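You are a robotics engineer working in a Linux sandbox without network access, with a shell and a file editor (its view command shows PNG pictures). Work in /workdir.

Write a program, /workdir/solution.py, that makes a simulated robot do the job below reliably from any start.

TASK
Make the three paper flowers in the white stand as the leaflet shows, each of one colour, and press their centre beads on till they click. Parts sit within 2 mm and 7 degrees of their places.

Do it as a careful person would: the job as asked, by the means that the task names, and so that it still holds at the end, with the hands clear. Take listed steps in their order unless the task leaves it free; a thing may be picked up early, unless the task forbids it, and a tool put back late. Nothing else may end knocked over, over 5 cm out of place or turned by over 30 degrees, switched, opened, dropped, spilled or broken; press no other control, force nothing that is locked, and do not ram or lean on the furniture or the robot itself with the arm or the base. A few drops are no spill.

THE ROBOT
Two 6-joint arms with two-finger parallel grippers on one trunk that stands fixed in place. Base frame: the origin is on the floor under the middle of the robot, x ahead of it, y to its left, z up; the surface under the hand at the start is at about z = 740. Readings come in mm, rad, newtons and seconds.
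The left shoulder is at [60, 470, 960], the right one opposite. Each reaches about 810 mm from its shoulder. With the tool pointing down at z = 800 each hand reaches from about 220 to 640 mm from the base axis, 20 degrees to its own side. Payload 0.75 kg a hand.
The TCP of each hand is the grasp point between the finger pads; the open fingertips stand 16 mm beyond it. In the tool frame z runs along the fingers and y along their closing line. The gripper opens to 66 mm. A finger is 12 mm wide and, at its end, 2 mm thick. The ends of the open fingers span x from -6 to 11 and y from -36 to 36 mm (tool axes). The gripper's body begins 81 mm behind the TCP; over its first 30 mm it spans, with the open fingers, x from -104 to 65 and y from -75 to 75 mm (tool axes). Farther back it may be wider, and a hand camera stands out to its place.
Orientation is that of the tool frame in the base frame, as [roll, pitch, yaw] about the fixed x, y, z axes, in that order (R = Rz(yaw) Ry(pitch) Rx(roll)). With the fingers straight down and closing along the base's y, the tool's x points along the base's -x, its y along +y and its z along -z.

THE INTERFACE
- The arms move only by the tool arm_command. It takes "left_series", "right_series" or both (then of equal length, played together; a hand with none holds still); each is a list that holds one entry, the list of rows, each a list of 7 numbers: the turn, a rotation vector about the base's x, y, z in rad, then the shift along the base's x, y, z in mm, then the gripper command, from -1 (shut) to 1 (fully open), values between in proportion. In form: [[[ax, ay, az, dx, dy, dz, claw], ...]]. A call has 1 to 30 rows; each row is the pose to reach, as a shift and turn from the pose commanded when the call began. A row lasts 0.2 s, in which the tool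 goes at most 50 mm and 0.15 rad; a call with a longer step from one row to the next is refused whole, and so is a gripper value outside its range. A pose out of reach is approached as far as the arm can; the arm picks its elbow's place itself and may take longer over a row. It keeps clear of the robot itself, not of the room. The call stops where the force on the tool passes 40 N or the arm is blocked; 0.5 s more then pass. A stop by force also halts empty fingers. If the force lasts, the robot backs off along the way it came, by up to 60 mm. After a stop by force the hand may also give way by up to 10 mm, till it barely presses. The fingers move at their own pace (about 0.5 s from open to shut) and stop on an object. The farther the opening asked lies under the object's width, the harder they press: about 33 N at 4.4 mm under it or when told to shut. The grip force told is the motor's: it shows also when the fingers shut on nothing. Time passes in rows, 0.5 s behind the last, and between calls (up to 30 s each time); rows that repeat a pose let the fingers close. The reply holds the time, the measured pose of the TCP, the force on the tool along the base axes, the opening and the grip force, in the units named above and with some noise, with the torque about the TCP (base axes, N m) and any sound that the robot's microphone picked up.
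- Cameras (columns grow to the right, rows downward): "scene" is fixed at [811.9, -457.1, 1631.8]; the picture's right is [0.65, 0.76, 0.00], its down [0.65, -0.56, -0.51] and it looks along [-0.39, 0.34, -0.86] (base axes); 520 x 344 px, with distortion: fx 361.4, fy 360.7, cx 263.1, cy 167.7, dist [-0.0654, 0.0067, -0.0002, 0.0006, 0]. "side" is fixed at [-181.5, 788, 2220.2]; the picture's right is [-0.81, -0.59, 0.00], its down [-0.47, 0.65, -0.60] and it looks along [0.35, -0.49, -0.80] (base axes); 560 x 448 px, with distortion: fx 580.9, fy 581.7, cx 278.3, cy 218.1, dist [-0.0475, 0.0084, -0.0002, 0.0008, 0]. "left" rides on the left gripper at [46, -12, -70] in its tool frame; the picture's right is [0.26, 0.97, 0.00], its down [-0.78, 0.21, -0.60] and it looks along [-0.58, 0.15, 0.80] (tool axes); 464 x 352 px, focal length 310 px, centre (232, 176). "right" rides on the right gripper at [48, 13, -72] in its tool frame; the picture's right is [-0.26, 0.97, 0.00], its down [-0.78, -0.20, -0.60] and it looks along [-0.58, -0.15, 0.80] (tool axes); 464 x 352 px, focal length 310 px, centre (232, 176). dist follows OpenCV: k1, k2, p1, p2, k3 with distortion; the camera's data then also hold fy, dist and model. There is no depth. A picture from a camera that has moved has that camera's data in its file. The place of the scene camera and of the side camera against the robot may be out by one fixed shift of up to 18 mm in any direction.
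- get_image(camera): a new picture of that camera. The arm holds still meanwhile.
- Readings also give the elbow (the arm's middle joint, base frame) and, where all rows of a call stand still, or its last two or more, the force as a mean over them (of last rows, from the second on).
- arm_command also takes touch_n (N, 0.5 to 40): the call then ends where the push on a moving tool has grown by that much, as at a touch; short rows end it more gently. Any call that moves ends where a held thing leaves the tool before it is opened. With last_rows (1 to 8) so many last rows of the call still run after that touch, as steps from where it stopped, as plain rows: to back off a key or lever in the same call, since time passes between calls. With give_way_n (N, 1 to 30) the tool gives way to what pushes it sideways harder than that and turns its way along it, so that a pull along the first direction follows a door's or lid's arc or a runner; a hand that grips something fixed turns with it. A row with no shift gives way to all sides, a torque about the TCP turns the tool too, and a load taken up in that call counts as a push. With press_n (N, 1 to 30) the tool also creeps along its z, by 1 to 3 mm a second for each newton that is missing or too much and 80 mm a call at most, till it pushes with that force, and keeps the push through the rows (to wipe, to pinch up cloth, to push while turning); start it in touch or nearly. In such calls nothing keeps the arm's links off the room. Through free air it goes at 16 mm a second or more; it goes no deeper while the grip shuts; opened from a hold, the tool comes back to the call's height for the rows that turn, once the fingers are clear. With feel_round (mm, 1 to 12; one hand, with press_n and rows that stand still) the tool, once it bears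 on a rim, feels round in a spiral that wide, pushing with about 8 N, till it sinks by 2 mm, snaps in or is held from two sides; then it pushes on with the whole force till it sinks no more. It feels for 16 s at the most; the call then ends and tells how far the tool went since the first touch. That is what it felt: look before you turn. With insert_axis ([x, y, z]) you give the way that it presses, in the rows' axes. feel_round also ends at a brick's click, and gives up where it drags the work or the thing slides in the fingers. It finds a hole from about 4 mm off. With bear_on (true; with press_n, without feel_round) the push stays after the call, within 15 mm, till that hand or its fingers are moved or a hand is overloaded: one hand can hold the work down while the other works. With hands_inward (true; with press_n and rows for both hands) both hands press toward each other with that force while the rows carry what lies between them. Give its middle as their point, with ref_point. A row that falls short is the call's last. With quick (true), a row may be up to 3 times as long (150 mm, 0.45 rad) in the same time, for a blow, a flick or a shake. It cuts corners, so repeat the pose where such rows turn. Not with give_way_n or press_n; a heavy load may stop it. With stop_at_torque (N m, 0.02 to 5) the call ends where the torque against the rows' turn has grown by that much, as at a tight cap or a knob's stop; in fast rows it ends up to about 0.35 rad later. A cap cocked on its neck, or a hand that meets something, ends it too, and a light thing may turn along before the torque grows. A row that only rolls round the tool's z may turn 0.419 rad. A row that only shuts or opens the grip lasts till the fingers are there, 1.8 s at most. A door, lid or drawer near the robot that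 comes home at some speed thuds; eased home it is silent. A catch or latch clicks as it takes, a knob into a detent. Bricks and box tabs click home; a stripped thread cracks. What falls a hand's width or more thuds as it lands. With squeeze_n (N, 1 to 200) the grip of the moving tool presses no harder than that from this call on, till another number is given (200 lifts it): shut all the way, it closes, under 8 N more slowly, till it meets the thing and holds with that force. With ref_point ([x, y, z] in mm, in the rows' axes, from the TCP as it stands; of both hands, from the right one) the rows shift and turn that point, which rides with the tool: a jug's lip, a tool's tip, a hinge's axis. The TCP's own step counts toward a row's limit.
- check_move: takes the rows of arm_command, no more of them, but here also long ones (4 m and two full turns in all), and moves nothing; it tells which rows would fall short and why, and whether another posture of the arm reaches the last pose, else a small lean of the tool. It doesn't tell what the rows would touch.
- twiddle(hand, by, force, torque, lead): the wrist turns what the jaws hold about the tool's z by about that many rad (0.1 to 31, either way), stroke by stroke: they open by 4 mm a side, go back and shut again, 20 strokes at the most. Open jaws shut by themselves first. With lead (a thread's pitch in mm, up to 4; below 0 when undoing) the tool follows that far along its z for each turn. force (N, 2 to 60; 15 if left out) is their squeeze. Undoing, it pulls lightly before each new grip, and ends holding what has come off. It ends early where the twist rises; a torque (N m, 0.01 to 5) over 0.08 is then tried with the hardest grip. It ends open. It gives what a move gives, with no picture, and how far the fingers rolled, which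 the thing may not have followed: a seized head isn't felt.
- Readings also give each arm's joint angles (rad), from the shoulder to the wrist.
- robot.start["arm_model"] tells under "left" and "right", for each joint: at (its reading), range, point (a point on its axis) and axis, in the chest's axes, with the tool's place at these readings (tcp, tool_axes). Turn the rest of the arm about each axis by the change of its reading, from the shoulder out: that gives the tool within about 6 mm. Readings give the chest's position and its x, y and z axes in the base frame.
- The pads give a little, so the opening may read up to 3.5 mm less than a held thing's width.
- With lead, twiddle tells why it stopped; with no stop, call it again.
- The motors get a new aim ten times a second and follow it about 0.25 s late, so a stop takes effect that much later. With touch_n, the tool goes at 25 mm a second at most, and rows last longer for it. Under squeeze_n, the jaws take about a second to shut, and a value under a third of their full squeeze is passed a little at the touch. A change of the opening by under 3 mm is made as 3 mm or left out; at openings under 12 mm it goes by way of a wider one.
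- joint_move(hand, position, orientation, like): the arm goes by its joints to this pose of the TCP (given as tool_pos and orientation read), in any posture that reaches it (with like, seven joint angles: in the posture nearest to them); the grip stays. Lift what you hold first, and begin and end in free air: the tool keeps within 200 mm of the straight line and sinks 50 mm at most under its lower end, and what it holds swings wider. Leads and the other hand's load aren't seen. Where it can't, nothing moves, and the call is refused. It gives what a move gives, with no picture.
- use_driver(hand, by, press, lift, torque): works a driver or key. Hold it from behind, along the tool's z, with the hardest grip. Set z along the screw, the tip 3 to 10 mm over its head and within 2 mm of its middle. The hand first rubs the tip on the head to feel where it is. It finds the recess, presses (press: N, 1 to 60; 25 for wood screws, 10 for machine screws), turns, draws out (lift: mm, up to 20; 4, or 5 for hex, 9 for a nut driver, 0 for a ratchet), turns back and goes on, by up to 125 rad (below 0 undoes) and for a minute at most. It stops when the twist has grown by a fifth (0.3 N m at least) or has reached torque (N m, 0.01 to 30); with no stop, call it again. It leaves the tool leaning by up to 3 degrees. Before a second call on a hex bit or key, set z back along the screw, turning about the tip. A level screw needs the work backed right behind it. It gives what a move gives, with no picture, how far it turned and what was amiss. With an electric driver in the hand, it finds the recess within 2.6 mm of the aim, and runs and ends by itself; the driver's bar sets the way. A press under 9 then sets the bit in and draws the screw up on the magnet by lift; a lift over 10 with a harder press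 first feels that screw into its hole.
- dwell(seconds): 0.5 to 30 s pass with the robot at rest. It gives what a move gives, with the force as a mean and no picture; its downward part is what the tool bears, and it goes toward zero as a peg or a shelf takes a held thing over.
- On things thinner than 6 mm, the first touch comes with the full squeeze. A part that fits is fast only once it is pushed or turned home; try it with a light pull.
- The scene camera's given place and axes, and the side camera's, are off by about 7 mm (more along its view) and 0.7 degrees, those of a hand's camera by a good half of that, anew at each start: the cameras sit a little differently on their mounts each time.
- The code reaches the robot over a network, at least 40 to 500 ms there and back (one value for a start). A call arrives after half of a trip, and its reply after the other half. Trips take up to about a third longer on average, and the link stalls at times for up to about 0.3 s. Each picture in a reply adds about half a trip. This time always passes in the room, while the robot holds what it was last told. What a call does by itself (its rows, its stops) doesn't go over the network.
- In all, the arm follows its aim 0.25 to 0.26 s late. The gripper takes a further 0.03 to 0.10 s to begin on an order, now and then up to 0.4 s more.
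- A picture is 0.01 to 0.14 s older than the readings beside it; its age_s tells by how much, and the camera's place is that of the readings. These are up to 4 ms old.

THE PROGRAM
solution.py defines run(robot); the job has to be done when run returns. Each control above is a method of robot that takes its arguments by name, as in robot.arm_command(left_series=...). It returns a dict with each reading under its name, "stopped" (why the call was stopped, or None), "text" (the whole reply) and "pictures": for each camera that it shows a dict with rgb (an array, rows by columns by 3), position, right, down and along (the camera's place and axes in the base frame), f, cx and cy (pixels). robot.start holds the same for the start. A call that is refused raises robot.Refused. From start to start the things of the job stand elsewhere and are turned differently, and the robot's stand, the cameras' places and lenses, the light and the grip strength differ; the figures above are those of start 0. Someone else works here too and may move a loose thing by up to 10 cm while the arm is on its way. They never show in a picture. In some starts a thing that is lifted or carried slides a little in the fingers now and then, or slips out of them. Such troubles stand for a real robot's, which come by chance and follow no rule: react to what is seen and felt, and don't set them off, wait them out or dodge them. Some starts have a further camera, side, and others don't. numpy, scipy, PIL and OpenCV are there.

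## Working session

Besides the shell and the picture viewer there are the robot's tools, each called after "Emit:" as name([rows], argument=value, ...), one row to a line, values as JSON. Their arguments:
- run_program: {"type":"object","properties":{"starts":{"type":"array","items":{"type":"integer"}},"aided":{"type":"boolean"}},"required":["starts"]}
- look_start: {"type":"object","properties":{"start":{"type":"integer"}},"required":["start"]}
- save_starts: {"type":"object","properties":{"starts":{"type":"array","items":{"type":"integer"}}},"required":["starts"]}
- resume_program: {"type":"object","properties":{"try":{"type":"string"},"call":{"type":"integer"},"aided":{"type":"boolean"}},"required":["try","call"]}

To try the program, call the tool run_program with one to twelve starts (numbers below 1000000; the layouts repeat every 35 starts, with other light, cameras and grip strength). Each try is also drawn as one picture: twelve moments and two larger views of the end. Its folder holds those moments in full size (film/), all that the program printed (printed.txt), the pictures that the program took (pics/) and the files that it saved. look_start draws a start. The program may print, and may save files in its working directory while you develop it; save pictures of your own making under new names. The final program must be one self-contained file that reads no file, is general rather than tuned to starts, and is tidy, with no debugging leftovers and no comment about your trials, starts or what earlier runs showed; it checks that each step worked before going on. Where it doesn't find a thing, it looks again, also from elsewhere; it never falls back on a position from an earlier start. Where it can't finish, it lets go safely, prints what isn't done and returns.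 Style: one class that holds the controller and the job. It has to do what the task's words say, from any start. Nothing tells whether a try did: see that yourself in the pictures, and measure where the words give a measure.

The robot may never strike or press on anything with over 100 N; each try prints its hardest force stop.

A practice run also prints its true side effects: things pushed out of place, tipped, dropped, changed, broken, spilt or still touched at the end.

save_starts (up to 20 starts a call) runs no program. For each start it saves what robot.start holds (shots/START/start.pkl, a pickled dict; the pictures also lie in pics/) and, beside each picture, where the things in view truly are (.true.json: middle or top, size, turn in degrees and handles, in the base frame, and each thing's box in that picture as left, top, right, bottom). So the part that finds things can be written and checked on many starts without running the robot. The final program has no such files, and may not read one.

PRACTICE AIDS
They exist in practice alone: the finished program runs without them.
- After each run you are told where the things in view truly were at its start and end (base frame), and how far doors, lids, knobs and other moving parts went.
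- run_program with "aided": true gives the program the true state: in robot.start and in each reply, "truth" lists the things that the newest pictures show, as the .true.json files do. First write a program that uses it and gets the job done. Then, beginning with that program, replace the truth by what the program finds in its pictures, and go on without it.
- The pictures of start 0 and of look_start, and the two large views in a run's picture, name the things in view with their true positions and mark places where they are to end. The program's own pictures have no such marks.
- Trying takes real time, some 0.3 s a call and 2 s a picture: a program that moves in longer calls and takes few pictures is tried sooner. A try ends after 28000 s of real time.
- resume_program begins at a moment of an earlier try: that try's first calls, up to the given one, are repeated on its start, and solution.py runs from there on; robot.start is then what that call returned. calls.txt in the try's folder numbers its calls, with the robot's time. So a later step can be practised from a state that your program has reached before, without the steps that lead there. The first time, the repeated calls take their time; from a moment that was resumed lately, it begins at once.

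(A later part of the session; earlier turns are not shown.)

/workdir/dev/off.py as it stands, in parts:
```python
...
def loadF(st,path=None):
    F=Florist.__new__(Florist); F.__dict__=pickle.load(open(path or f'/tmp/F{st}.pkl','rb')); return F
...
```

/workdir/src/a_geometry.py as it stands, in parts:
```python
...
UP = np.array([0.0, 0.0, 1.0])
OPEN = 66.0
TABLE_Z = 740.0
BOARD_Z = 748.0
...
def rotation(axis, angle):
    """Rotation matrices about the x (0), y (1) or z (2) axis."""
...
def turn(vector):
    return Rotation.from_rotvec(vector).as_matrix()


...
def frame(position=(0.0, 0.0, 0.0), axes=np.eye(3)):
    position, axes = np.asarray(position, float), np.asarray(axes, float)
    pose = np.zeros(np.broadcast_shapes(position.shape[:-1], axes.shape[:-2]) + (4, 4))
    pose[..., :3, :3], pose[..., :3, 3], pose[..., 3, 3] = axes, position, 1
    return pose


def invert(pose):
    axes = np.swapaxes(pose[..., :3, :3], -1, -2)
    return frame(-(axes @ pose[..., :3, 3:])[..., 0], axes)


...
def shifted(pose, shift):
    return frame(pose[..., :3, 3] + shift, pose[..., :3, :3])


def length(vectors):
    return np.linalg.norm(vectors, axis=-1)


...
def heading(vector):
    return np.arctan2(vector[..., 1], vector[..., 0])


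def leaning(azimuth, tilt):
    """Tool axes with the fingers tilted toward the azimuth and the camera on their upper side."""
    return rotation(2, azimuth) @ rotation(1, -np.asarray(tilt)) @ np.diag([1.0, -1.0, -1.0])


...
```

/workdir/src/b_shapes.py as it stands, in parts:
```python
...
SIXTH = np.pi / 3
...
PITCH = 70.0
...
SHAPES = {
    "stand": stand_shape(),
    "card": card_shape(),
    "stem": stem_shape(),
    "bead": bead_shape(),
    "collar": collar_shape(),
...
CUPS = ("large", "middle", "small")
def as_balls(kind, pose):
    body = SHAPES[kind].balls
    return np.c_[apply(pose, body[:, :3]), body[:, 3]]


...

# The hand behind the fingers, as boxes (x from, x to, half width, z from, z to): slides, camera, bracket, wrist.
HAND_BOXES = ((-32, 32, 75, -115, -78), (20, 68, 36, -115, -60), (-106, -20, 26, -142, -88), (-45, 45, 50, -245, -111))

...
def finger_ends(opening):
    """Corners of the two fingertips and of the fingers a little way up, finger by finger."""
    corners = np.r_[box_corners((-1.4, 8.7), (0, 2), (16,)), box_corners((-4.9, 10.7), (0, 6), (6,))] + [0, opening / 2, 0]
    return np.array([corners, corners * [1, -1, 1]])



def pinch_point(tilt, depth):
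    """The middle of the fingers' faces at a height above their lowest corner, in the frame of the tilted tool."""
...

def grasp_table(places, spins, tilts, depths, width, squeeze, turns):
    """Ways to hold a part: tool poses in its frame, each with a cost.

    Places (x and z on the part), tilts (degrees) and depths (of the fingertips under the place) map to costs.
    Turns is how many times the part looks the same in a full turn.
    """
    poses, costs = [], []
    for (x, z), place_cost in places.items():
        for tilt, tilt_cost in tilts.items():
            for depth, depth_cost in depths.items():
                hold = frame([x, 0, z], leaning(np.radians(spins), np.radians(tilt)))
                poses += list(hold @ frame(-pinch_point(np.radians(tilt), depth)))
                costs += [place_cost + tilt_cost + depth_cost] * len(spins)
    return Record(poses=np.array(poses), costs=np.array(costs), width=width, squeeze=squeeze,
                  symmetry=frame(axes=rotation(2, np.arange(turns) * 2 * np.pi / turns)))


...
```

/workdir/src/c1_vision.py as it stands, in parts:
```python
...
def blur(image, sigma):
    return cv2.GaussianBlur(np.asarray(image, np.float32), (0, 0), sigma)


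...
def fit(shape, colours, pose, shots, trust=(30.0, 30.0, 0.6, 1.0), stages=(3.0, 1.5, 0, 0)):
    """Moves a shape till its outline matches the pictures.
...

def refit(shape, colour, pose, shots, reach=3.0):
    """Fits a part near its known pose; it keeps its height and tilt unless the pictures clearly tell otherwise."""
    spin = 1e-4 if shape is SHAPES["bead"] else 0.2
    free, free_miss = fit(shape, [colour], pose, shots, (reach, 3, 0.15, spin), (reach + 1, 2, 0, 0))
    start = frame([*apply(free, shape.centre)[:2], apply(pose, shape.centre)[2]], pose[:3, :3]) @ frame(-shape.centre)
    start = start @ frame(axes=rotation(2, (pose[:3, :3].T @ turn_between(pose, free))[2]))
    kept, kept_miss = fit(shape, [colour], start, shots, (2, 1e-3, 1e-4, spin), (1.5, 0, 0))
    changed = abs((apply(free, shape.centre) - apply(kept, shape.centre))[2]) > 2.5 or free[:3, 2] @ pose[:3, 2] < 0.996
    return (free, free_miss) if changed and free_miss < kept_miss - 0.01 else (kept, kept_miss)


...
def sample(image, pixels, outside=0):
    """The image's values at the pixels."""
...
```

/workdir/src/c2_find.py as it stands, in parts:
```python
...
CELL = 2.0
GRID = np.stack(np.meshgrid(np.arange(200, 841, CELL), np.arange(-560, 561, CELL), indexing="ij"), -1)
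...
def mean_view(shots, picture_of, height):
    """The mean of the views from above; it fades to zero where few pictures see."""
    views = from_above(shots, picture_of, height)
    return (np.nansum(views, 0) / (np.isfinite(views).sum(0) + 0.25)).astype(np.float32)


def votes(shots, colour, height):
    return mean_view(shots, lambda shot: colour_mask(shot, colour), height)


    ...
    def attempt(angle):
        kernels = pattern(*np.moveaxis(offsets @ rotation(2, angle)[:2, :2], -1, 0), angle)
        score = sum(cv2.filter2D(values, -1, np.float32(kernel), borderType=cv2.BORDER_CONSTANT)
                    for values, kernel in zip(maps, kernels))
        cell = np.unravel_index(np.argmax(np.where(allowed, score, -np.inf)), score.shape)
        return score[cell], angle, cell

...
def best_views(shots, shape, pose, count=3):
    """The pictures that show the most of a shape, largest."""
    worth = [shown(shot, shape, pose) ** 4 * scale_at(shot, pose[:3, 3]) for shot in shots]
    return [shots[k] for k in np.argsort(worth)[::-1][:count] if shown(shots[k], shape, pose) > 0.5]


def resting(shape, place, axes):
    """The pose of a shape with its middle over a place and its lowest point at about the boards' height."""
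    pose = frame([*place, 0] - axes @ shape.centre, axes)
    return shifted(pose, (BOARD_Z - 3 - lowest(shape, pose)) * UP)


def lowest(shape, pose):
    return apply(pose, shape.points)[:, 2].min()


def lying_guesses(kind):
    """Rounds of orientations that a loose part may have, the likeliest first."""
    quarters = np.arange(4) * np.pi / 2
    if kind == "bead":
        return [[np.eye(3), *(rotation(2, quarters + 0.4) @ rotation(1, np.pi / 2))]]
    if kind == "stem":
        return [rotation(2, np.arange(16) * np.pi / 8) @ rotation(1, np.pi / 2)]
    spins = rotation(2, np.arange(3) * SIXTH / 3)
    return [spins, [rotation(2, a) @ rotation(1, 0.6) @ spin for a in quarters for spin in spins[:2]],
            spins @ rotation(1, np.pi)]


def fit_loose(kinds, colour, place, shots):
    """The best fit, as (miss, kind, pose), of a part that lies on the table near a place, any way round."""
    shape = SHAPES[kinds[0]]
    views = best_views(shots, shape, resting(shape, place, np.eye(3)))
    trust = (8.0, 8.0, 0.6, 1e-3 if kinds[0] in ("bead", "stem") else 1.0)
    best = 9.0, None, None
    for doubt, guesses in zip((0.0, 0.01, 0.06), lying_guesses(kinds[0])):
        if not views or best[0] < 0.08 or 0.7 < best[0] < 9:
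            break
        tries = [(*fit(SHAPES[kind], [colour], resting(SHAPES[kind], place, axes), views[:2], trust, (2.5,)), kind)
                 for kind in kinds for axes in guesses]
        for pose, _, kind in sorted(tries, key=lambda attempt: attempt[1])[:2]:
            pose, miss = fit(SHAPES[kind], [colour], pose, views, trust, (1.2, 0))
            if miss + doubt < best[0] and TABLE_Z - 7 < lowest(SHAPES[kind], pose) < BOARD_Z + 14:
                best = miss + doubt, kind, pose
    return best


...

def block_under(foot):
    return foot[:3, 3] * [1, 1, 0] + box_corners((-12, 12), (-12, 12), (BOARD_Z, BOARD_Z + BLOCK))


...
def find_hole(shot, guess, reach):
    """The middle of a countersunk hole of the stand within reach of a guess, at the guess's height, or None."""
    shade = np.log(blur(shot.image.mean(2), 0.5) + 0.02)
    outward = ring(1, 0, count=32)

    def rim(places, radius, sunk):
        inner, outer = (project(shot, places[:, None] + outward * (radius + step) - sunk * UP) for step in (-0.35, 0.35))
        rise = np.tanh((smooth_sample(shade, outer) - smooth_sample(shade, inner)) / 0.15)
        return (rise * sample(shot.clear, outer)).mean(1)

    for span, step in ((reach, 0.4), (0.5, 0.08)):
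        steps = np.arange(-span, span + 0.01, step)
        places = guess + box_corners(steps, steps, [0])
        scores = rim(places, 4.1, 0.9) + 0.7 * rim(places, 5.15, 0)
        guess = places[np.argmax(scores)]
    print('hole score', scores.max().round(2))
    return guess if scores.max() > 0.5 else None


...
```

```bash
cd /workdir && cat src/g_stock.py src/h_plan.py src/i_skills.py dev/rec.py dev/off.py dev/mk.sh
```

```text
    # ------------------------------------------------------------ knowing the table

    def survey(self):
        """Looks at the whole table with both hands and learns the arms' errors from the pictures."""
        for side in SIDES:
            self.park(side)
        for side in SIDES:
            shots = self.look_round(side)
            self.overview += shots
            white = np.median([white_of(shot.image) for shot in shots], 0)
            self.arms[side].white = self.arms[side].white * white
            for shot in shots:
                shot.image /= white
            self.find_fingers(side, shots)
        return self.calibrate()

    def floor_under(self, points, margin=2.0):
        """The height of the board, or else the table, under points."""
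        on_board = [(np.abs(apply(invert(board), points)[..., :2]) < np.add(BOARD_HALF, margin)).all(-1)
                    for board in self.boards]
        return np.where(np.any(on_board, 0), BOARD_Z, TABLE_Z)

    def take_stock(self):
        """Finds the furniture, the stand and all parts in the overview."""
        self.boards, self.easel = find_boards(self.overview), find_easel(self.overview)
        shots = [without(shot, easel_body(self.easel)) for shot in self.overview]
        card, stand = find_card(shots, CARD_Z + 3), find_bare_stand(shots)
        stems = find_standing_stems(shots)
        self.stand = Record(kind="stand", pose=stand)
        self.parts = [Record(kind="card", colour="green", pose=shifted(card, -3 * UP))]
        self.parts += [Record(kind="stem", colour="green", pose=pose) for pose in stems]
        blocks = [block_under(pose) for pose in stems]
        shots = [without(shot, apply(stand, SHAPES["stand"].points), apply(card, SHAPES["card"].points * 1.04), *blocks)
                 for shot in shots]
        for colour, kinds in (*((colour, CUPS) for colour in COLOURS), ("green", ["collar"]), ("brown", ["bead"])):
            self.parts += [Record(kind=kind, colour=colour, pose=pose) for kind, pose in find_loose(shots, colour, kinds, True, 3)]
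        pegs = np.concatenate([apply(board, box_corners(*rows, [BOARD_Z + 2.5])) for board, rows in zip(self.boards, PEGS)])
        rises = np.arange(0, 1.01, 1 / 14)
        leaflet = [[8 + 130 * rise, y, TABLE_Z + 260 * rise] for rise in rises for y in np.linspace(-200, 200, 21)]
        leaflet += [[x, y, TABLE_Z + z] for x in (50, 90, 130, 170) for y in (-195, 195) for z in (10, 40)]
        self.fixtures = np.concatenate([balls(apply(self.easel, leaflet), 15), balls(pegs, 3), *(
            balls(pose[:3, 3] + box_corners((-6, 6), (-6, 6), (6, 16)), 7) for pose in stems)])

    # ------------------------------------------------------------ choosing grasps

    def pose_costs(self, side, poses, opening, obstacles, headroom):
        """How poor tool poses are, for the arm and for the room round the hand; infinite for those that won't do."""
        costs = strain(self.joints_for(side, poses)) + strain(self.joints_for(side, shifted(poses, headroom * UP)))
        able = np.isfinite(costs)
        if able.any():
            gaps = np.minimum(*(self.room(side, shifted(poses[able], up * UP), opening, obstacles, load=False)
                                for up in (0, 20)))
            ends = apply(poses[able], finger_ends(opening).reshape(-1, 3))
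            clear = (ends[..., 2] - self.floor_under(ends)).min(-1) > 0.5
            costs[able] += np.where(clear & (gaps > 0), 2 * np.exp(-np.abs(gaps) / 4), np.inf)
        return costs

    def best_goal(self, side, kind, grasp, goals, obstacles):
        """Of some poses for a part, the one that suits a grasp best, and its cost."""
        costs = self.pose_costs(side, goals @ grasp, min(GRASPS[kind].width + 8, OPEN), obstacles, 35)
        return goals[np.argmin(costs)], costs.min()

    def plan(self, part, goals, sides=SIDES):
        """The best hand and grasp for taking a part to one of the goals, or None."""
        table, obstacles = GRASPS[part.kind], self.obstacles(but=part)
        best = Record(cost=np.inf)
        for side in sides:
            costs = table.costs + self.pose_costs(side, part.pose @ table.poses, min(table.width + 14, OPEN), obstacles, 40)
            for k in np.argsort(costs):
                if costs[k] >= best.cost:
                    break
                goal, cost = self.best_goal(side, part.kind, table.poses[k], goals, obstacles)
                if costs[k] + cost < best.cost:
                    best = Record(cost=costs[k] + cost, side=side, grasp=table.poses[k], arrival=goal @ table.poses[k])
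        return best if best.cost < np.inf else None

    def viewpoints(self, side, target, distance):
        """Tool poses from which the camera looks down on a point, the best first."""
        tilts = np.radians(np.repeat([28, 20, 36, 44, 52], 24))
        axes = leaning(np.tile(np.arange(24) * np.pi / 12, 5), tilts)
        eye = self.arms[side].model.mount[:3, 3]
        poses = frame(target - axes @ (eye + distance * unit(FINGERTIPS + [4, 0, 0] - eye)), axes)
        costs = self.pose_costs(side, poses, OPEN, self.obstacles(), 10) + 6 * (tilts - np.radians(28)) ** 2
        costs += 0.1 * length(self.joints_for(side, poses) - self.arms[side].joints)
        return poses[np.argsort(costs)[:np.isfinite(costs).sum()]]

    # ------------------------------------------------------------ handling

    def shut(self, side, squeeze):
        self.set_opening(side, 0)
        self.send(side, [self.arms[side].aim] * 2, squeeze_n=squeeze)

    def open_to(self, side, opening):
        self.set_opening(side, opening)
        self.send(side, [self.arms[side].aim] * 2)

    def hop(self, side, pose):
        """A short, straight move that needn't end exactly."""
        return self.steer(side, pose, within=(2.5, 2.5), tries=1, pace=20.0)

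    def past_load(self, shot):
        """The picture without what the hand holds."""
        held = self.arms[shot.side].held
        if not held:
            return shot
        shape = SHAPES[held.part.kind]
        body = apply(shot.tool @ held.pose, shape.points + 1.5 * np.sign(shape.points - shape.centre))
        return without(shot, body)

    def peek(self, side, pose, points, other=None):
        """A picture of some points past the hand's load, from as near a pose as can be.

        Given another picture, it is taken from a different direction than that one.
        """
        arm = self.arms[side]
        last = self.past_load(arm.shot)
        free = grow(np.pad(last.clear, 1), -9)[1:-1, 1:-1]
        shifts = np.concatenate([ring(radius, lift, count=16) for radius in range(0, 121, 8) for lift in (0, 15, 35)])
        poses = shifted(pose, shifts)
        seen = sample(free, project(last, apply(last.tool @ invert(poses), points))).all(-1)
        poses, shifts = poses[seen], shifts[seen]
        ways = unit(points.mean(0) - apply(poses, arm.model.mount[:3, 3]))
        costs = length(shifts) / 50 + 3 * length(ways[:, :2]) + 0.3 * strain(self.joints_for(side, poses))
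        if other:
            costs -= 9 * np.minimum(length(ways - unit(points.mean(0) - other.pose[:3, 3])), 0.45)
        obstacles = self.obstacles()
        for k in np.argsort(costs)[:np.isfinite(costs).sum()]:
            if self.room(side, poses[k:k + 1], arm.opening, obstacles)[0] > 5:
                self.hop(side, poses[k])
                return self.look(side)
        return None

    def clutter(self, colour, but=None):
        """The bodies of the known things of one colour."""
        things = [part for part in self.parts if part.colour == colour and part is not but and part.pose is not None]
        bodies = [as_balls(part.kind, part.pose) for part in things]
        return [(body[:, None, :3] + (body[:, None, 3:] + 2) * box_corners(*[(-1, 1)] * 3)).reshape(-1, 3) for body in bodies]

    def fit_load(self, shot):
        """Finds how the part lies in the hand; returns how badly its outline matches."""
        held = self.arms[shot.side].held
        view = without(shot, *self.clutter(held.part.colour, held.part))
        pose, miss = refit(SHAPES[held.part.kind], held.part.colour, shot.tool @ held.pose, [view])
        held.pose = invert(shot.tool) @ pose
        return miss

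    def tool_for(self, side, goal):
        """The tool pose that brings the held part to a goal, turned as nearly as planned as its symmetry allows."""
        held = self.arms[side].held
        poses = goal @ GRASPS[held.part.kind].symmetry @ invert(held.pose)
        return poses[np.argmax((poses[:, :3, :3] * held.arrival[:3, :3]).sum((1, 2)))]

import pickle as _pickle, time as _time
class _Rec:
    def __init__(s,r): s._r=r; s.start=r.start; s.Refused=r.Refused; s.log=[]; s.notes=[]; s.t0=_time.time()
    def __getattr__(s,n):
        f=getattr(s._r,n)
        def g(**k):
            try: r=f(**k)
            except s.Refused as e: s.log.append((n,k,str(e))); print('REFUSED',n,e); raise
            s.log.append((n,k,dict(r)))
            if n!='get_image':
                for l in r['text'].split('\n'):
                    if l.strip() and not l.startswith(('left_','right_','chest','clock','taken','truth')) and 'allow a turn' not in l: print('  [%d]'%len(s.log),l[:160])
            return r
        return g
    def save(s): _pickle.dump((dict(s.start),s.log,s.notes),open('log.pkl','wb')); print('real s',round(_time.time()-s.t0),'cpu',round(_time.process_time()))

def _begin(robot,path):
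    r=_Rec(robot); F=Florist.__new__(Florist); F.__dict__=_pickle.load(open(path,'rb')); F.robot=r; F.take_readings(robot.start); r.shots=[]
    return r,F
_look=Florist.look
def _look2(self,side):
    s=_look(self,side); r=self.robot
    if hasattr(r,'log'):
        s.call=len(r.log); r.__dict__.setdefault('shots',[]).append(Record(**{**vars(s),'image':s.image.astype(np.float16),'masks':{}}))
    return s
Florist.look=_look2
def _end(r,F):
    F.robot=None
    for s in F.overview: s.masks={}
    _pickle.dump(F.__dict__,open('state.pkl','wb')); _pickle.dump(r.__dict__.get('shots',[]),open('shots.pkl','wb')); r.save(); print('calls',len(r.log))
def _p(T):
    return '%s tilt %.1f az %.0f yaw %.1f'%(T[:3,3].round(1).tolist(),np.degrees(np.arccos(np.clip(abs(T[2,2]),0,1))),np.degrees(heading(T[:,2])),np.degrees(heading(T[:,0])))
_glide=Florist.glide
def _glide2(self,side,goal,point=FINGERTIPS,pace=8.0,rest=1,**o):
    a=self.arms[side]; j0=a.joints; b0=a.band.copy(); aim0=a.aim; m0=apply(self.tool_pose(side),point)-apply(goal,point); ok=_glide(self,side,goal,point,pace,rest,**o)
    if hasattr(self.robot,'log'): self.robot.notes.append(dict(call=len(self.robot.log),side=side,m0=m0,m1=apply(self.tool_pose(side),point)-apply(goal,point),rest=rest,j0=j0,j1=a.joints,band=b0,aim0=aim0,aim=a.aim,goal=goal,point=point))
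    return ok
Florist.glide=_glide2
import sys,glob,pickle,time,json,os
os.environ['OMP_NUM_THREADS']='1'; os.environ['OPENBLAS_NUM_THREADS']='1'
open('/tmp/all.py','w').write(''.join(open(f).read() for f in sorted(glob.glob('/workdir/src/[a-y]*.py')))); exec(compile(open('/tmp/all.py').read(),'/tmp/all.py','exec'))
sys.path.insert(0,'/workdir/dev'); from mont import mont; from plot import plot; from lay import layout
np.set_printoptions(precision=2,suppress=True,linewidth=220); cv2.setNumThreads(1)
def rpose(r,h): return frame(r[h+'_tool_pos'],Rotation.from_euler('xyz',r[h+'_orientation']).as_matrix())
def cpose(P): return frame(P['position'],Rotation.from_matrix(np.array([P['right'],P['down'],P['along']]).T).as_matrix())
def bgr(shot,g=0.8): return (np.clip(shot.image*0.85,0,1)**g*255).astype(np.uint8)[...,::-1].copy()
def outline(im,shot,shape,pose,col=(0,0,255),s=1):
    a=render(shot,shape,pose,(0,0,464,352),0.5); a=cv2.resize(a,None,fx=s,fy=s,interpolation=cv2.INTER_LINEAR)
    c,_=cv2.findContours((a>.5).astype(np.uint8),cv2.RETR_LIST,cv2.CHAIN_APPROX_NONE); cv2.drawContours(im,c,-1,col,1)
def loadF(st,path=None):
    F=Florist.__new__(Florist); F.__dict__=pickle.load(open(path or f'/tmp/F{st}.pkl','rb')); return F
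def shots_of(run):
    S=pickle.load(open(f'/workdir/runs/{run}/shots.pkl','rb'))
    for s in S: s.image=s.image.astype(np.float32)
    return S
def log_of(run): return pickle.load(open(f'/workdir/runs/{run}/log.pkl','rb'))
def _p(T):
    return '%s tilt %.1f az %.0f yaw %.1f'%(T[:3,3].round(1).tolist(),np.degrees(np.arccos(np.clip(abs(T[2,2]),0,1))),np.degrees(heading(T[:,2])),np.degrees(heading(T[:,0])))
def rectify(s,T,xr,yr,k=8,gamma=0.8):
    xs=np.arange(*xr,1/k); ys=np.arange(*yr,1/k); P=np.dstack([*np.meshgrid(xs,ys),np.zeros((len(ys),len(xs)))])
    px=project(s,apply(T,P)).astype(np.float32); return cv2.remap(bgr(s,gamma),px[...,0],px[...,1],cv2.INTER_CUBIC)
#!/bin/bash
cd /workdir; cat src/[a-y]*.py dev/rec.py "$@" > solution.py; python3 -m py_compile solution.py
```

```bash
cd /workdir && cat dev/e10.py dev/e11.py dev/e14.py dev/show.py dev/gl.py; ls states
```

```text
def run(robot):
    r,F=_begin(robot,'/workdir/runs/016_start0/state.pkl')
    try:
        P=F.parts[0]; G=GRASPS['card']; goals=F.stand.pose@frame([0,0,6])@G.symmetry
        pl=F.plan(P,goals); h=pl.side; arm=F.arms[h]; print(h,pl.cost,_p(pl.grasp))
        F.set_opening(h,OPEN); F.travel(h,shifted(P.pose@pl.grasp,50*UP)); s=F.look(h)
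        pose,miss=fit(SHAPES['card'],['green'],P.pose,[s],(4,.005,.05),(4,2,0,0)); print('card',_p(P.pose),_p(pose),miss)
        P.pose=pose; T=pose@pl.grasp
        F.steer(h,shifted(T,12*UP),pace=15); print(F.steer(h,T,within=(.8,.7)),_p(F.tool_pose(h)),_p(T))
        F.shut(h,6); print('opening',arm.opening,F.reply[h+'_grasp_force']); arm.held=Record(part=P,pose=invert(F.tool_pose(h))@P.pose,arrival=pl.arrival); F.look(h)
        F.hop(h,shifted(T,30*UP)); s=F.look(h); print('held',_p(arm.held.pose)); m=F.fit_load(s); print('held',_p(arm.held.pose),m,arm.opening)
        base=F.tool_for(h,shifted(F.stand.pose,18*UP))
        F.travel(h,base); spots=[]
        for k in (-1,1):
            hole=apply(F.stand.pose,[k*PITCH,0,-RECESS]); s=F.peek(h,base,hole+ring(9,0)); spots.append(find_hole(s,hole,6)); print(spots[-1])
        F.stand.pose=frame(np.mean(spots,0)+RECESS*UP,rotation(2,heading(spots[1]-spots[0]))); print('stand',_p(F.stand.pose),length(spots[1]-spots[0]))
        F.hop(h,base); s=F.look(h); m=F.fit_load(s,(1,.05,.05)); print('held',_p(arm.held.pose),m,arm.opening)
        goal=shifted(F.stand.pose,3.5*UP); T=F.tool_for(h,goal); pt=arm.held.pose[:3,3]
        print(F.steer(h,shifted(T,5*UP),pt,(.5,1))); print(F.steer(h,T,pt,(.4,.7)),_p(F.tool_pose(h)@arm.held.pose),_p(goal)); F.look(h)
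        F.open_to(h,OPEN); arm.held=None; P.pose=shifted(goal,-6.5*UP); F.look(h)
        F.hop(h,shifted(T,50*UP)); s=F.look(h)
        F.hop(h,shifted(T,110*UP)); s2=F.look(h)
        pose,miss=fit(SHAPES['card'],['green'],P.pose,[s,s2],(4,.05,.05),(4,2,0,0)); print('card in stand',_p(invert(F.stand.pose)@pose),miss)
    finally: _end(r,F)
def run(robot):
    r,F=_begin(robot,'/workdir/runs/018_start0/state.pkl')
    try:
        G=GRASPS['stem']; sh=SHAPES['stem']; card=apply(F.stand.pose,box_corners((-101,101),(-30,30),[0]))
        for P,k in zip(sorted(F.parts[1:4],key=lambda P:P.pose[0,3]),(1,-1,0)):
            hole=apply(F.stand.pose,[k*PITCH,0,-RECESS])
            pl=F.plan(P,frame(hole-15*UP)@G.symmetry); h=pl.side; arm=F.arms[h]; print('=====',h,pl.cost,_p(P.pose@pl.grasp),_p(pl.arrival))
            F.set_opening(h,44); F.travel(h,shifted(P.pose@pl.grasp,45*UP)); s=F.look(h)
            pose,miss=fit(sh,['green','wood'],P.pose,[without(s,block_under(P.pose))],(3,.02,1e-3),(4,2,1)); print('stem',_p(P.pose),_p(pose),miss)
            P.pose=pose; T=pose@pl.grasp
            print(F.steer(h,T,within=(.8,1.5),pace=12),_p(F.tool_pose(h)),_p(T))
            F.shut(h,15); print('opening',arm.opening,F.reply[h+'_grasp_force']); arm.held=Record(part=P,pose=invert(F.tool_pose(h))@P.pose,arrival=pl.arrival)
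            F.glide(h,shifted(T,45*UP),pace=5); s=F.look(h); print('held',_p(arm.held.pose),_p(F.tool_pose(h)))
            base=F.tool_for(h,frame(hole+15*UP)); side=apply(F.stand.pose,[0,1,0])-F.stand.pose[:3,3]; side*=np.sign(side@(SHOULDER[h]-hole))
            F.travel(h,shifted(base,55*side)); s=F.look(h)
            pose,miss=fit(sh,['green','wood'],s.tool@arm.held.pose,[without(s,card)],(3,.1,1e-3),(4,2,0,0)); arm.held.pose=invert(s.tool)@pose; print('held',_p(arm.held.pose),miss)
            base=F.tool_for(h,frame(hole+15*UP))
            s=F.peek(h,base,hole+ring(7,0)); spot=find_hole(s,hole,4); print('hole',hole,spot)
            pt=arm.held.pose[:3,3]; T=F.tool_for(h,frame(spot))
            print(F.steer(h,shifted(T,7*UP),pt,(.5,1)),_p(F.tool_pose(h)@arm.held.pose)); F.look(h)
            for d in (4,12,20):
                F.glide(h,shifted(T,-d*UP),pt,pace=3); print(d,_p(F.tool_pose(h)@arm.held.pose),F.reply[h+'_ft_force'])
            F.look(h)
            F.open_to(h,44); arm.held=None; s=F.look(h); F.hop(h,shifted(T,30*UP)); s2=F.look(h)
            best=min((fit(Record(**{**vars(make_shape([rings((2.5,100),(2.5,125),(1.5,126))]))}),['wood'],frame(spot-d*UP),[s,s2],(5,.02,1e-3),(4,2,1,0)) for d in (25,40)),key=lambda f:f[1]); print('placed',_p(best[0]),best[1]); P.pose=best[0]
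    finally: _end(r,F)
def run(robot):
    r,F=_begin(robot,'/workdir/runs/019_start0/state.pkl')
    try:
        st=sorted(F.parts[1:4],key=lambda P:P.pose[2,3]); st[0].pose=None; st[1].pose=frame([454.2,-102.3,748]); st[2].pose=frame([450.7,-32.2,766])
        stem=st[2]; seat=100
        for kind,col,spin,hub,offs in (('collar','green',30,7.8,(1.4,1.9)),('large','pink',0,3,()),('middle','pink',30,3,()),('small','pink',0,3,(1.4,1.9))):
            G=GRASPS[kind]; sh=SHAPES[kind]
            goal=frame(apply(stem.pose,[0,0,seat+2]),F.stand.pose[:3,:3]@rotation(2,np.radians(spin)))
            opts=[(F.plan(P,goal@G.symmetry),P) for P in F.parts if P.kind==kind and P.colour==col]; pl,P=min((o for o in opts if o[0]),key=lambda o:o[0].cost)
            h=pl.side; arm=F.arms[h]; print('=====',kind,h,round(pl.cost,2),_p(pl.grasp),_p(pl.arrival))
            F.set_opening(h,G.width+14); F.travel(h,shifted(P.pose@pl.grasp,45*UP)); s=F.look(h)
            flat=frame([*P.pose[:2,3],F.floor_under(P.pose[:3,3])],rotation(2,heading(P.pose[:,0])))
            pose,miss=refit(sh,col,flat,[without(s,*F.clutter(col,P))],4); print('part',_p(P.pose),_p(pose),round(float(miss),3))
            P.pose=pose; T=pose@pl.grasp
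            F.steer(h,shifted(T,14*UP),within=(1.5,2),pace=15,tries=2); print(F.steer(h,T,within=(1,1),pace=6,tries=2),_p(F.tool_pose(h)),_p(T))
            F.shut(h,G.squeeze); print('opening',arm.opening,F.reply[h+'_grasp_force']); arm.held=Record(part=P,pose=invert(F.tool_pose(h))@P.pose,arrival=pl.arrival)
            F.glide(h,shifted(T,35*UP),pace=7); s=F.look(h); print('held',_p(arm.held.pose)); m=F.fit_load(s); print('held',_p(arm.held.pose),round(float(m),3),arm.opening)
            top=apply(stem.pose,[0,0,STEM]); base=F.tool_for(h,frame(top+9*UP,goal[:3,:3])); F.travel(h,base)
            s=F.peek(h,base,top+ring(6,0)); top=find_pin(F.past_load(s),top,5); m=F.fit_load(s); print('held',_p(arm.held.pose),round(float(m),3),'pin',top)
            pt=arm.held.pose[:3,3]; T=F.tool_for(h,frame(top,goal[:3,:3])); ex=unit(T[:3,0]*[1,1,0]); ey=np.cross(UP,ex)
            F.hop(h,shifted(T,9*UP))
            for off in [d*e for d in offs for e in (ex,ey)]+[0*ex]:
                U=shifted(T,off); F.steer(h,shifted(U,4*UP),pt,(.4,1.2)); a=(F.tool_pose(h)@arm.held.pose)[:3,3]-top; s=F.look(h); p=find_pin(s,top,3)
                F.glide(h,shifted(U,-5*UP),pt,pace=2); b=(F.tool_pose(h)@arm.held.pose)[:3,3]-top; s=F.look(h); q=find_pin(s,top,4)
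                print('off',off.round(1),a.round(1),b.round(1),None if p is None else (p-top).round(1),None if q is None else (q-top).round(1))
                if off.any(): F.glide(h,shifted(U,6*UP),pt,pace=3)
            F.glide(h,shifted(T,(seat+3-STEM)*UP),pt,pace=4); print('down',_p(F.tool_pose(h)@arm.held.pose))
            F.open_to(h,G.width+10); arm.held=None; F.hop(h,shifted(T,15*UP)); s=F.look(h)
            pose,miss=fit(sh,[col],shifted(goal,-2*UP),[without(s,*F.clutter(col,P))],(3,3,.1,.1),(4,2,0,0)); print('placed',_p(invert(stem.pose)@pose),round(float(miss),3),np.degrees(heading(goal[:,0])))
            P.pose=shifted(goal,-2*UP); seat+=hub
    finally: _end(r,F)
exec(open('/workdir/dev/off.py').read())
S=shots_of(sys.argv[1]); idx=eval(sys.argv[2]) if len(sys.argv)>2 else range(len(S)); cols=int(sys.argv[3]) if len(sys.argv)>3 else 4; sc=float(sys.argv[4]) if len(sys.argv)>4 else 1
idx=[i for i in idx if i<len(S)]
mont([bgr(S[i]) for i in idx],'view/a.png',cols,sc,['%d:%d'%(i,S[i].call) for i in idx])
exec(open('/workdir/dev/off.py').read())
st,L,N=log_of(sys.argv[1]); F=loadF(0,f'/workdir/runs/{sys.argv[1]}/state.pkl')
f=lambda a,k=1,n=1:' '.join(f'%5.{n}f'%(x*k) for x in a)
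for n in N:
    h=n['side']; r=unit((n['goal'][:3,3]-SHOULDER[h])*[1,1,0]); B=np.array([r,np.cross(UP,r),UP])
    print('%3d %s r%-2d m0'%(n['call'],h[0],n['rest']),f(B@n['m0']),'| m1',f(B@n['m1']),'| step',f(n['j1']-n['j0'],1e3,0),'| lead',f(n['j1']-inverse(h,n['aim']),1e3,0))
print(N[-1]['band']*1e3)
G0.pkl
G1.pkl
G13.pkl
G14.pkl
G18.pkl
G26.pkl
G3.pkl
G33.pkl
G5.pkl
G8.pkl
```

```bash
cd /workdir && grep -l stalk_view dev/*.py; cat $(grep -l stalk_view dev/*.py | tail -1); cat dev/t15.py dev/t27.py; grep -h "left the\|stopped\|Stopped" runs/02*/printed.txt | sort | uniq -c | head; cat dev/fake.py | head -30
```

```text
dev/t18.py
exec(open('/workdir/dev/off.py').read())
S=shots_of('019_start0'); sh=SHAPES['stem']; ims=[]; F=loadF(0,'runs/019_start0/state.pkl'); card=apply(F.stand.pose,box_corners((-101,101),(-30,30),[0]))
g=invert(GRASPS['stem'].poses[0])
for i in (1,2,3,4,5,9,10,11,12,13,17,18,19,20,21):
    s=S[i]; pose=s.tool@g
    for st in ((5,3),(2,0,0)):
        v=stalk_view(s,pose,card); pose,miss=fit(sh,['green'],pose,[v],(4,.05,1e-3),st)
    H=invert(s.tool)@pose; print(i,'tip',H[:3,3],'shoulder',apply(H,[0,0,100]),round(float(miss),3),'world tip',pose[:3,3])
    if i in (2,4,5,10,18,21):
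        im=bgr(s,.6); im[~v.clear]//=2; im=cv2.resize(im,None,fx=4,fy=4,interpolation=cv2.INTER_CUBIC); outline(im,s,sh,pose,s=4); ims.append(im[80:1120,620:1240])
mont(ims,'view/a.png',6,.52*1)
for idx,k,z in (((14,15),-1,874),((22,23),0,892)):
    p=apply(F.stand.pose,[k*70,0,z-787]); R=[(S[i],find_pin(S[i],p,10)) for i in idx]; print([r[1] for r in R],meeting_point(R,z,5),p)
for i,p in ((0,(440,-388)),(8,(510,-388)),(16,(580,-388))):
    s=S[i]; pose=frame([*p,748])
    for st in ((5,3),(2,0,0)): pose,miss=fit(sh,['green'],pose,[stalk_view(s,pose,block_under(pose))],(3,.02,1e-3),st)
    print(_p(pose),miss,find_pin(s,apply(pose,[0,0,126]),4),apply(pose,[0,0,126]))
exec(open('/workdir/dev/off.py').read())
def desc(F,P,pl,goals):
    if pl is None: return 'NONE'
    g=pl.grasp; T=P.pose@g; goal,c=F.best_goal(pl.side,P.kind,g,goals,F.obstacles(P))
    return '%s%.1f t%.0f'%(pl.side[0],pl.cost,np.degrees(np.arctan2(g[2,0],-g[2,2])))
for st in map(int,sys.argv[1:]):
    F=loadF(st,f'/tmp/G{st}.pkl'); t0=time.time(); S=F.stand.pose; print(st,S[:2,3],np.degrees(heading(S[:,0])).round())
    o=[]
    for P in F.parts:
        sy=GRASPS[P.kind].symmetry
        if P.kind=='card': gs=[S@frame([0,0,3])@sy]
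        else: gs=[S@frame([k*PITCH,0,(-35 if P.kind=='stem' else 70)])@sy for k in ((-1,0,1) if P.colour in('green','brown') else [COLOURS.index(P.colour)-1])]
        o.append(P.kind[:3]+' '+'/'.join(desc(F,P,F.plan(P,g),g) for g in gs))
    print('  ','; '.join(o),'%.1f s'%(time.time()-t0))
exec(open('/workdir/dev/off.py').read())
ims=[]
for st in (0,8,26,33,1,14):
    F=loadF(st,f'states/G{st}.pkl')
    col=np.dstack([mean_view(F.overview,lambda s:s.image[...,c],744) for c in (2,1,0)])
    def busy(shot):
        logs=np.log(blur(shot.image,1.0)+.03); g=np.sqrt((np.array(np.gradient(logs,axis=(0,1)))**2).sum((0,3))); return np.minimum(g/.08,1)
    b=mean_view(F.overview,lambda s:1-busy(s),744)
    im=(np.clip(col*.85,0,1)*255).astype(np.uint8); im2=cv2.cvtColor((b*255).astype(np.uint8),cv2.COLOR_GRAY2BGR); im2[b<.6,2]=255
    for i in (im,im2):
        for y in (470,-470): cv2.circle(i,(int((y+560)/2),int((60-200)/2)),330,(255,0,0),1)
    ims+=[im[::-1,::-1],im2[::-1,::-1]]
mont(ims,'view/a.png',4,.75)
      1   [22] stopped in row 3 (right hand): the held thing left the tool; the commanded pose is now the measured one
      1   [41] stopped in row 3 (left hand): the held thing left the tool; the commanded pose is now the measured one
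      1   [6] stopped in row 4 (right hand): the held thing left the tool; the commanded pose is now the measured one
class Fake:
    """kinematic stand-in for the robot, to catch bugs"""
    class Refused(Exception): pass
    def __init__(s,st=0):
        s.start=pickle.load(open(f'/workdir/shots/{st}/start.pkl','rb')); s.aim={h:rpose(s.start,h) for h in SIDES}; s.q={h:inverse(h,s.aim[h]) for h in SIDES}; s.w={h:66. for h in SIDES}; s.t=0; s.trace=[]
    def rep(s):
        r={'stopped':None,'text':'','clock':s.t}
        for h in SIDES:
            T=forward(h,s.q[h]); r[h+'_tool_pos']=list(T[:3,3]); r[h+'_joint angles']=joint_readings(h,s.q[h]); r[h+'_grip_width']=s.w[h]; r[h+'_orientation']=list(Rotation.from_matrix(T[:3,:3]).as_euler('xyz'))
        return r
    def step(s,h,T):
        c=inverse(h,T); assert c[2]>0.1 and abs(c[5])<3.05 and c[1]<-.15 and c[4]<2.199,(h,c); assert np.abs(c-inverse(h,s.aim[h])).max()<.6 or s.jm,(c,s.q[h])
        s.q[h]=after_friction(s.q[h],c,FRICTION_BAND,.2)[0]; s.aim[h]=T; s.trace.append((h,forward(h,s.q[h])))
    def joint_move(s,hand,position,orientation,like): s.jm=1; s.step(hand,frame(position,Rotation.from_euler('xyz',orientation).as_matrix())); s.t+=2; return s.rep()
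    def arm_command(s,**k):
        s.jm=0
        for h in SIDES:
            if h+'_series' in k:
                a=s.aim[h]; rows=k[h+'_series'][0]; assert 1<=len(rows)<=30
                for r in rows:
                    T=frame(a[:3,3]+r[3:6],turn(r[:3])@a[:3,:3]); assert length((T-s.aim[h])[:3,3])<50 and length(turn_between(T,s.aim[h]))<.15,(length((T-s.aim[h])[:3,3]),length(turn_between(T,s.aim[h])))
                    s.step(h,T); s.w[h]=(r[6]+1)*33; s.t+=.2
        s.t+=.8; return s.rep()
    def get_image(s,camera): return {'pictures':s.start['pictures'],'text':''}
```

```bash
cd /workdir && cp -r src src_old1 && python3 - <<'EOF'
import re
p='src/b_shapes.py'; s=open(p).read()
i=s.index('def grasp_table')
s=s[:i]+'''def pinches(places, spins, tilts, depths, lie=np.eye(4)):
    """Tool poses in the frame of a part that lies a certain way, each with a cost.

    Places (x and z), tilts (degrees) and depths (of the fingertips under the place) map to costs.
    """
    return [(invert(lie) @ frame([x, 0, z], leaning(np.radians(spin), np.radians(tilt)))
             @ frame(-pinch_point(np.radians(tilt), depth)), places[x, z] + tilts[tilt] + depths[depth])
            for x, z in places for spin in spins for tilt in tilts for depth in depths]


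def grasp_table(width, gape, squeeze, turns, upright, lying=()):
    """The ways to hold a part, which looks the same so many times in a full turn."""
    poses, costs = map(np.array, zip(*upright, *lying))
    return Record(width=width, gape=gape, squeeze=squeeze, poses=poses, costs=costs,
                  lying=np.arange(len(costs)) >= len(upright),
                  symmetry=frame(axes=rotation(2, np.arange(turns) * 2 * np.pi / turns)))


ON_SIDE = frame(axes=rotation(1, np.pi / 2))
PETAL_TILTS = {30: 0, 23: 0.15, 37: 0.15, 15: 0.6, 43: 0.6, 50: 1.2, 5: 1.5, 60: 2.5, -10: 3}
SIDE_TILTS = {-50: 0.3, -42: 0.1, -33: 0, -22: 0, 0: 0, 20: 0, 32: 0, 42: 0.1, 50: 0.4}
GRASPS = {
    "card": grasp_table(54, OPEN, 6, 2, pinches(
        {(x, 1.5): (x / 40) ** 2 for x in (0, 25, -25, 50, -50, 75, -75)}, [0],
        {20: 0, 10: 0.1, 30: 0.1, 0: 0.4, 38: 0.5, 45: 1.2, -15: 1, -30: 1.5, -42: 2}, {4: 0})),
    "stem": grasp_table(7, 36, 6, 24, pinches({(0, 80): 0}, [0], {55: 0, 48: 0.3, 62: 0.3, 70: 0.8}, {10: 0}),
                        pinches({(72, 0): 0}, (0, 180), SIDE_TILTS, {4.3: 0}, ON_SIDE)),
    "bead": grasp_table(15, 30, 15, 24,
                        pinches({(0, 10): 0}, [0], {30: 0, 22: 0.2, 38: 0.2, 12: 0.7, 45: 0.8, 53: 1.6, 60: 2.5}, {4: 0}),
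                        pinches({(8, 0): 0, (10, 0): 0.4}, (0, 180), SIDE_TILTS, {4.5: 0}, ON_SIDE)),
    "collar": grasp_table(54, OPEN, 5, 6, pinches({(0, 7.3): 0}, [30], PETAL_TILTS, {4.5: 0, 3: 1})),
    **{kind: grasp_table(2 * SHAPES[kind].radius, min(2 * SHAPES[kind].radius + 14, OPEN), 5, 6,
                         pinches({(0, SHAPES[kind].height - 1): 0}, (0, 30), PETAL_TILTS, {7: 0, 4: 0.7}))
       for kind in CUPS},
}

# The parts of a flower in the leaflet's order: height over the stem's foot, turn from the stand's row,
# and how far over that height the part is let go.
STACK = {"stem": (0.0, 0.0, 22.0), "collar": (100.0, SIXTH / 2, 3.0), "large": (107.8, 0.0, 4.0),
         "middle": (110.8, SIXTH / 2, 7.0), "small": (113.8, 0.0, 7.5), "bead": (116.8, 0.0, 0.0)}
# Each flower's colour, its place along the stand's row, which runs to the robot's left, and its hole's depth.
FLOWERS = (("pink", PITCH, 39.0), ("purple", -PITCH, 39.0), ("yellow", 0.0, 21.0))
ROUND = ("stem", "bead")
'''
s=s.replace('''    return np.array([corners, corners * [1, -1, 1]])



''','''    return np.r_[corners, corners * [1, -1, 1]]


''').replace("of the fingers a little way up, finger by finger.","of the fingers a little way up.")
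s=s.replace("# The hand behind the fingers","\n# The hand behind the fingers")
open(p,'w').write(s)

p='src/c1_vision.py'; s=open(p).read()
s=s.replace('''def refit(shape, colour, pose, shots, reach=3.0):''','''def refit(kind, colour, pose, shots, reach=3.0):''').replace('''    spin = 1e-4 if shape is SHAPES["bead"] else 0.2
''','''    shape, spin = SHAPES[kind], 1e-4 if kind in ROUND else 0.2
''')
open(p,'w').write(s)

p='src/c2_find.py'; s=open(p).read()
s=s.replace("scores.max().round(2))\n","scores.max().round(2))  # DEBUG\n")
a=s.index('def resting('); b=s.index('def lowest(')
s=s[:a]+'''def resting(shape, place, axes, floor):
    """The pose of a shape with its middle over a place and its lowest point on the floor."""
    pose = frame([*place[:2], 0] - axes @ shape.centre, axes)
    return shifted(pose, (floor - lowest(shape, pose)) * UP)


'''+s[b:]
a=s.index('def fit_loose('); b=s.index('def block_under(')
s=s[:a]+'''def fit_loose(kinds, colour, place, floor, shots):
    """The best fit, as (miss, kind, pose), of a part that lies near a place, any way round."""
    shape = SHAPES[kinds[0]]
    views = best_views(shots, shape, resting(shape, place, lying_guesses(kinds[0])[0][0], floor))
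    trust = (8.0, 8.0, 0.6, 1e-3 if kinds[0] in ROUND else 1.0)
    best = 9.0, None, None
    for doubt, guesses in zip((0.0, 0.01), lying_guesses(kinds[0])):
        if not views or best[0] < 0.08 or 0.7 < best[0] < 9:
            break
        tries = [(*fit(SHAPES[kind], [colour], resting(SHAPES[kind], place, axes, floor), views[:2], trust, (2.5,)), kind)
                 for kind in kinds for axes in guesses]
        for pose, _, kind in sorted(tries, key=lambda attempt: attempt[1])[:3 if kinds[0] in ROUND else 2]:
            pose, miss = fit(SHAPES[kind], [colour], pose, views, trust, (1.2, 0))
            if miss + doubt < best[0] and -12 < lowest(SHAPES[kind], pose) - floor < 17:
                best = miss + doubt, kind, pose
    return best


def find_loose(shots, colour, kinds, floor, allowed):
    """Parts of one colour, one for each of the kinds, that lie at about a floor's height, as (kind, pose)."""
    found, kinds = [], list(kinds)
    seen = votes(shots, colour, floor + 7) * allowed
    for _ in range(len(kinds) + 3):
        likely = blur(seen, 2) - blur(seen, 9) if "bead" in kinds else blur(seen, 7 / CELL)
        if not kinds or likely.max() < 0.1:
            break
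        place = GRID[np.unravel_index(np.argmax(likely), likely.shape)]
        miss, kind, pose = fit_loose(sorted(set(kinds)), colour, place, floor, shots)
        print('loose', colour, place, kind, round(float(miss), 3))  # DEBUG
        seen[length(GRID - place) < 12] = 0
        if miss < (0.3 if kind in ROUND else 0.2):
            found.append((kind, pose))
            kinds.remove(kind)
            for *spot, _, radius in as_balls(kind, pose):
                seen[length(GRID - spot) < radius + 8] = 0
    return found


def plainness(shots):
    """For each point of the grid, how far the table round it is bare and flat."""
    def smoothness(shot):
        slopes = np.array(np.gradient(np.log(blur(shot.image, 1.0) + 0.03), axis=(0, 1)))
        return 1 - np.minimum(np.sqrt((slopes ** 2).sum((0, 3))) / 0.08, 1)

    plain = np.pad(mean_view(shots, smoothness, (TABLE_Z + BOARD_Z) / 2) > 0.6, 1)
    return CELL * cv2.distanceTransform(plain.astype(np.uint8), cv2.DIST_L2, 5)[1:-1, 1:-1]


def on_grid(values, points):
    """A map's values under some points."""
    return sample(values, (points[..., 1::-1] - GRID[0, 0, ::-1]) / CELL)


'''+s[b:]
s=s.replace('''    return [spins, [rotation(2, a) @ rotation(1, 0.6) @ spin for a in quarters for spin in spins[:2]],
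            spins @ rotation(1, np.pi)]''','''    return [spins, [rotation(2, a) @ rotation(1, 0.6) @ spin for a in quarters for spin in spins[:2]]]''')
open(p,'w').write(s)
EOF
python3 - <<'EOF'
exec(open('/workdir/dev/off.py').read())
for st in (0,1,3,5,8,13,14,18,26,33):
    F=loadF(st,f'states/G{st}.pkl'); S=F.stand.pose
    print(st,S[:2,3].round(),np.degrees(heading(S[:,0])).round(),' '.join('%s:%.0f'%(P.kind[:2],np.degrees(np.arccos(P.pose[2,2]))) for P in F.parts[4:]))
print(F.__dict__.keys(), vars(F.arms['left']).keys())
EOF
```

```text
0 [452. -32.] 94.0 la:2 mi:3 sm:1 la:3 mi:2 sm:1 la:27 mi:1 sm:2 co:3 co:2 co:1 be:83 be:10 be:3
1 [432.  76.] 90.0 la:2 mi:1 sm:2 mi:2 la:1 sm:3 la:29 mi:2 sm:9 co:3 co:1 co:0 be:89 be:63 be:85
3 [484.   6.] 164.0 la:3 mi:5 sm:2 mi:1 la:2 sm:1 la:1 mi:1 sm:2 co:1 co:1 co:1 be:25 be:15 be:167
5 [484. -34.] 175.0 la:1 mi:5 sm:2 la:3 mi:1 sm:6 mi:4 la:4 sm:43 co:7 co:29 co:1 be:89 be:11 be:4
8 [498. -26.] 69.0 la:3 mi:1 sm:51 mi:2 la:2 sm:2 la:1 mi:1 sm:2 co:3 co:2 co:27 be:85 be:101 be:92
13 [476. -74.] 90.0 la:2 mi:1 sm:1 mi:3 la:3 sm:16 la:1 mi:2 sm:5 co:2 co:1 co:1 be:102 be:28 be:10
14 [464.  80.] 156.0 la:2 mi:6 sm:3 la:2 mi:1 sm:2 la:2 mi:1 sm:23 co:1 co:3 co:2 be:156 be:37 be:5
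18 [496.  82.] 47.0 la:3 mi:8 sm:1 mi:3 la:5 sm:5 la:1 mi:1 sm:10 co:1 co:3 co:2 be:31 be:122 be:5
26 [430. 102.] 3.0 la:4 mi:8 sm:1 la:0 mi:2 sm:7 la:31 mi:2 sm:8 co:1 co:1 co:1 be:54 be:35 be:8
33 [464. 110.] 142.0 la:3 mi:5 sm:2 la:4 mi:3 sm:2 la:3 mi:1 sm:5 co:2 co:2 co:1 be:5 be:15 be:9
dict_keys(['robot', 'arms', 'reply', 'overview', 'parts', 'fixtures', 'stand', 'boards', 'easel']) dict_keys(['mount', 'white', 'aim', 'grip', 'band', 'synced', 'parked', 'held', 'errors', 'model', 'joints', 'opening'])
```

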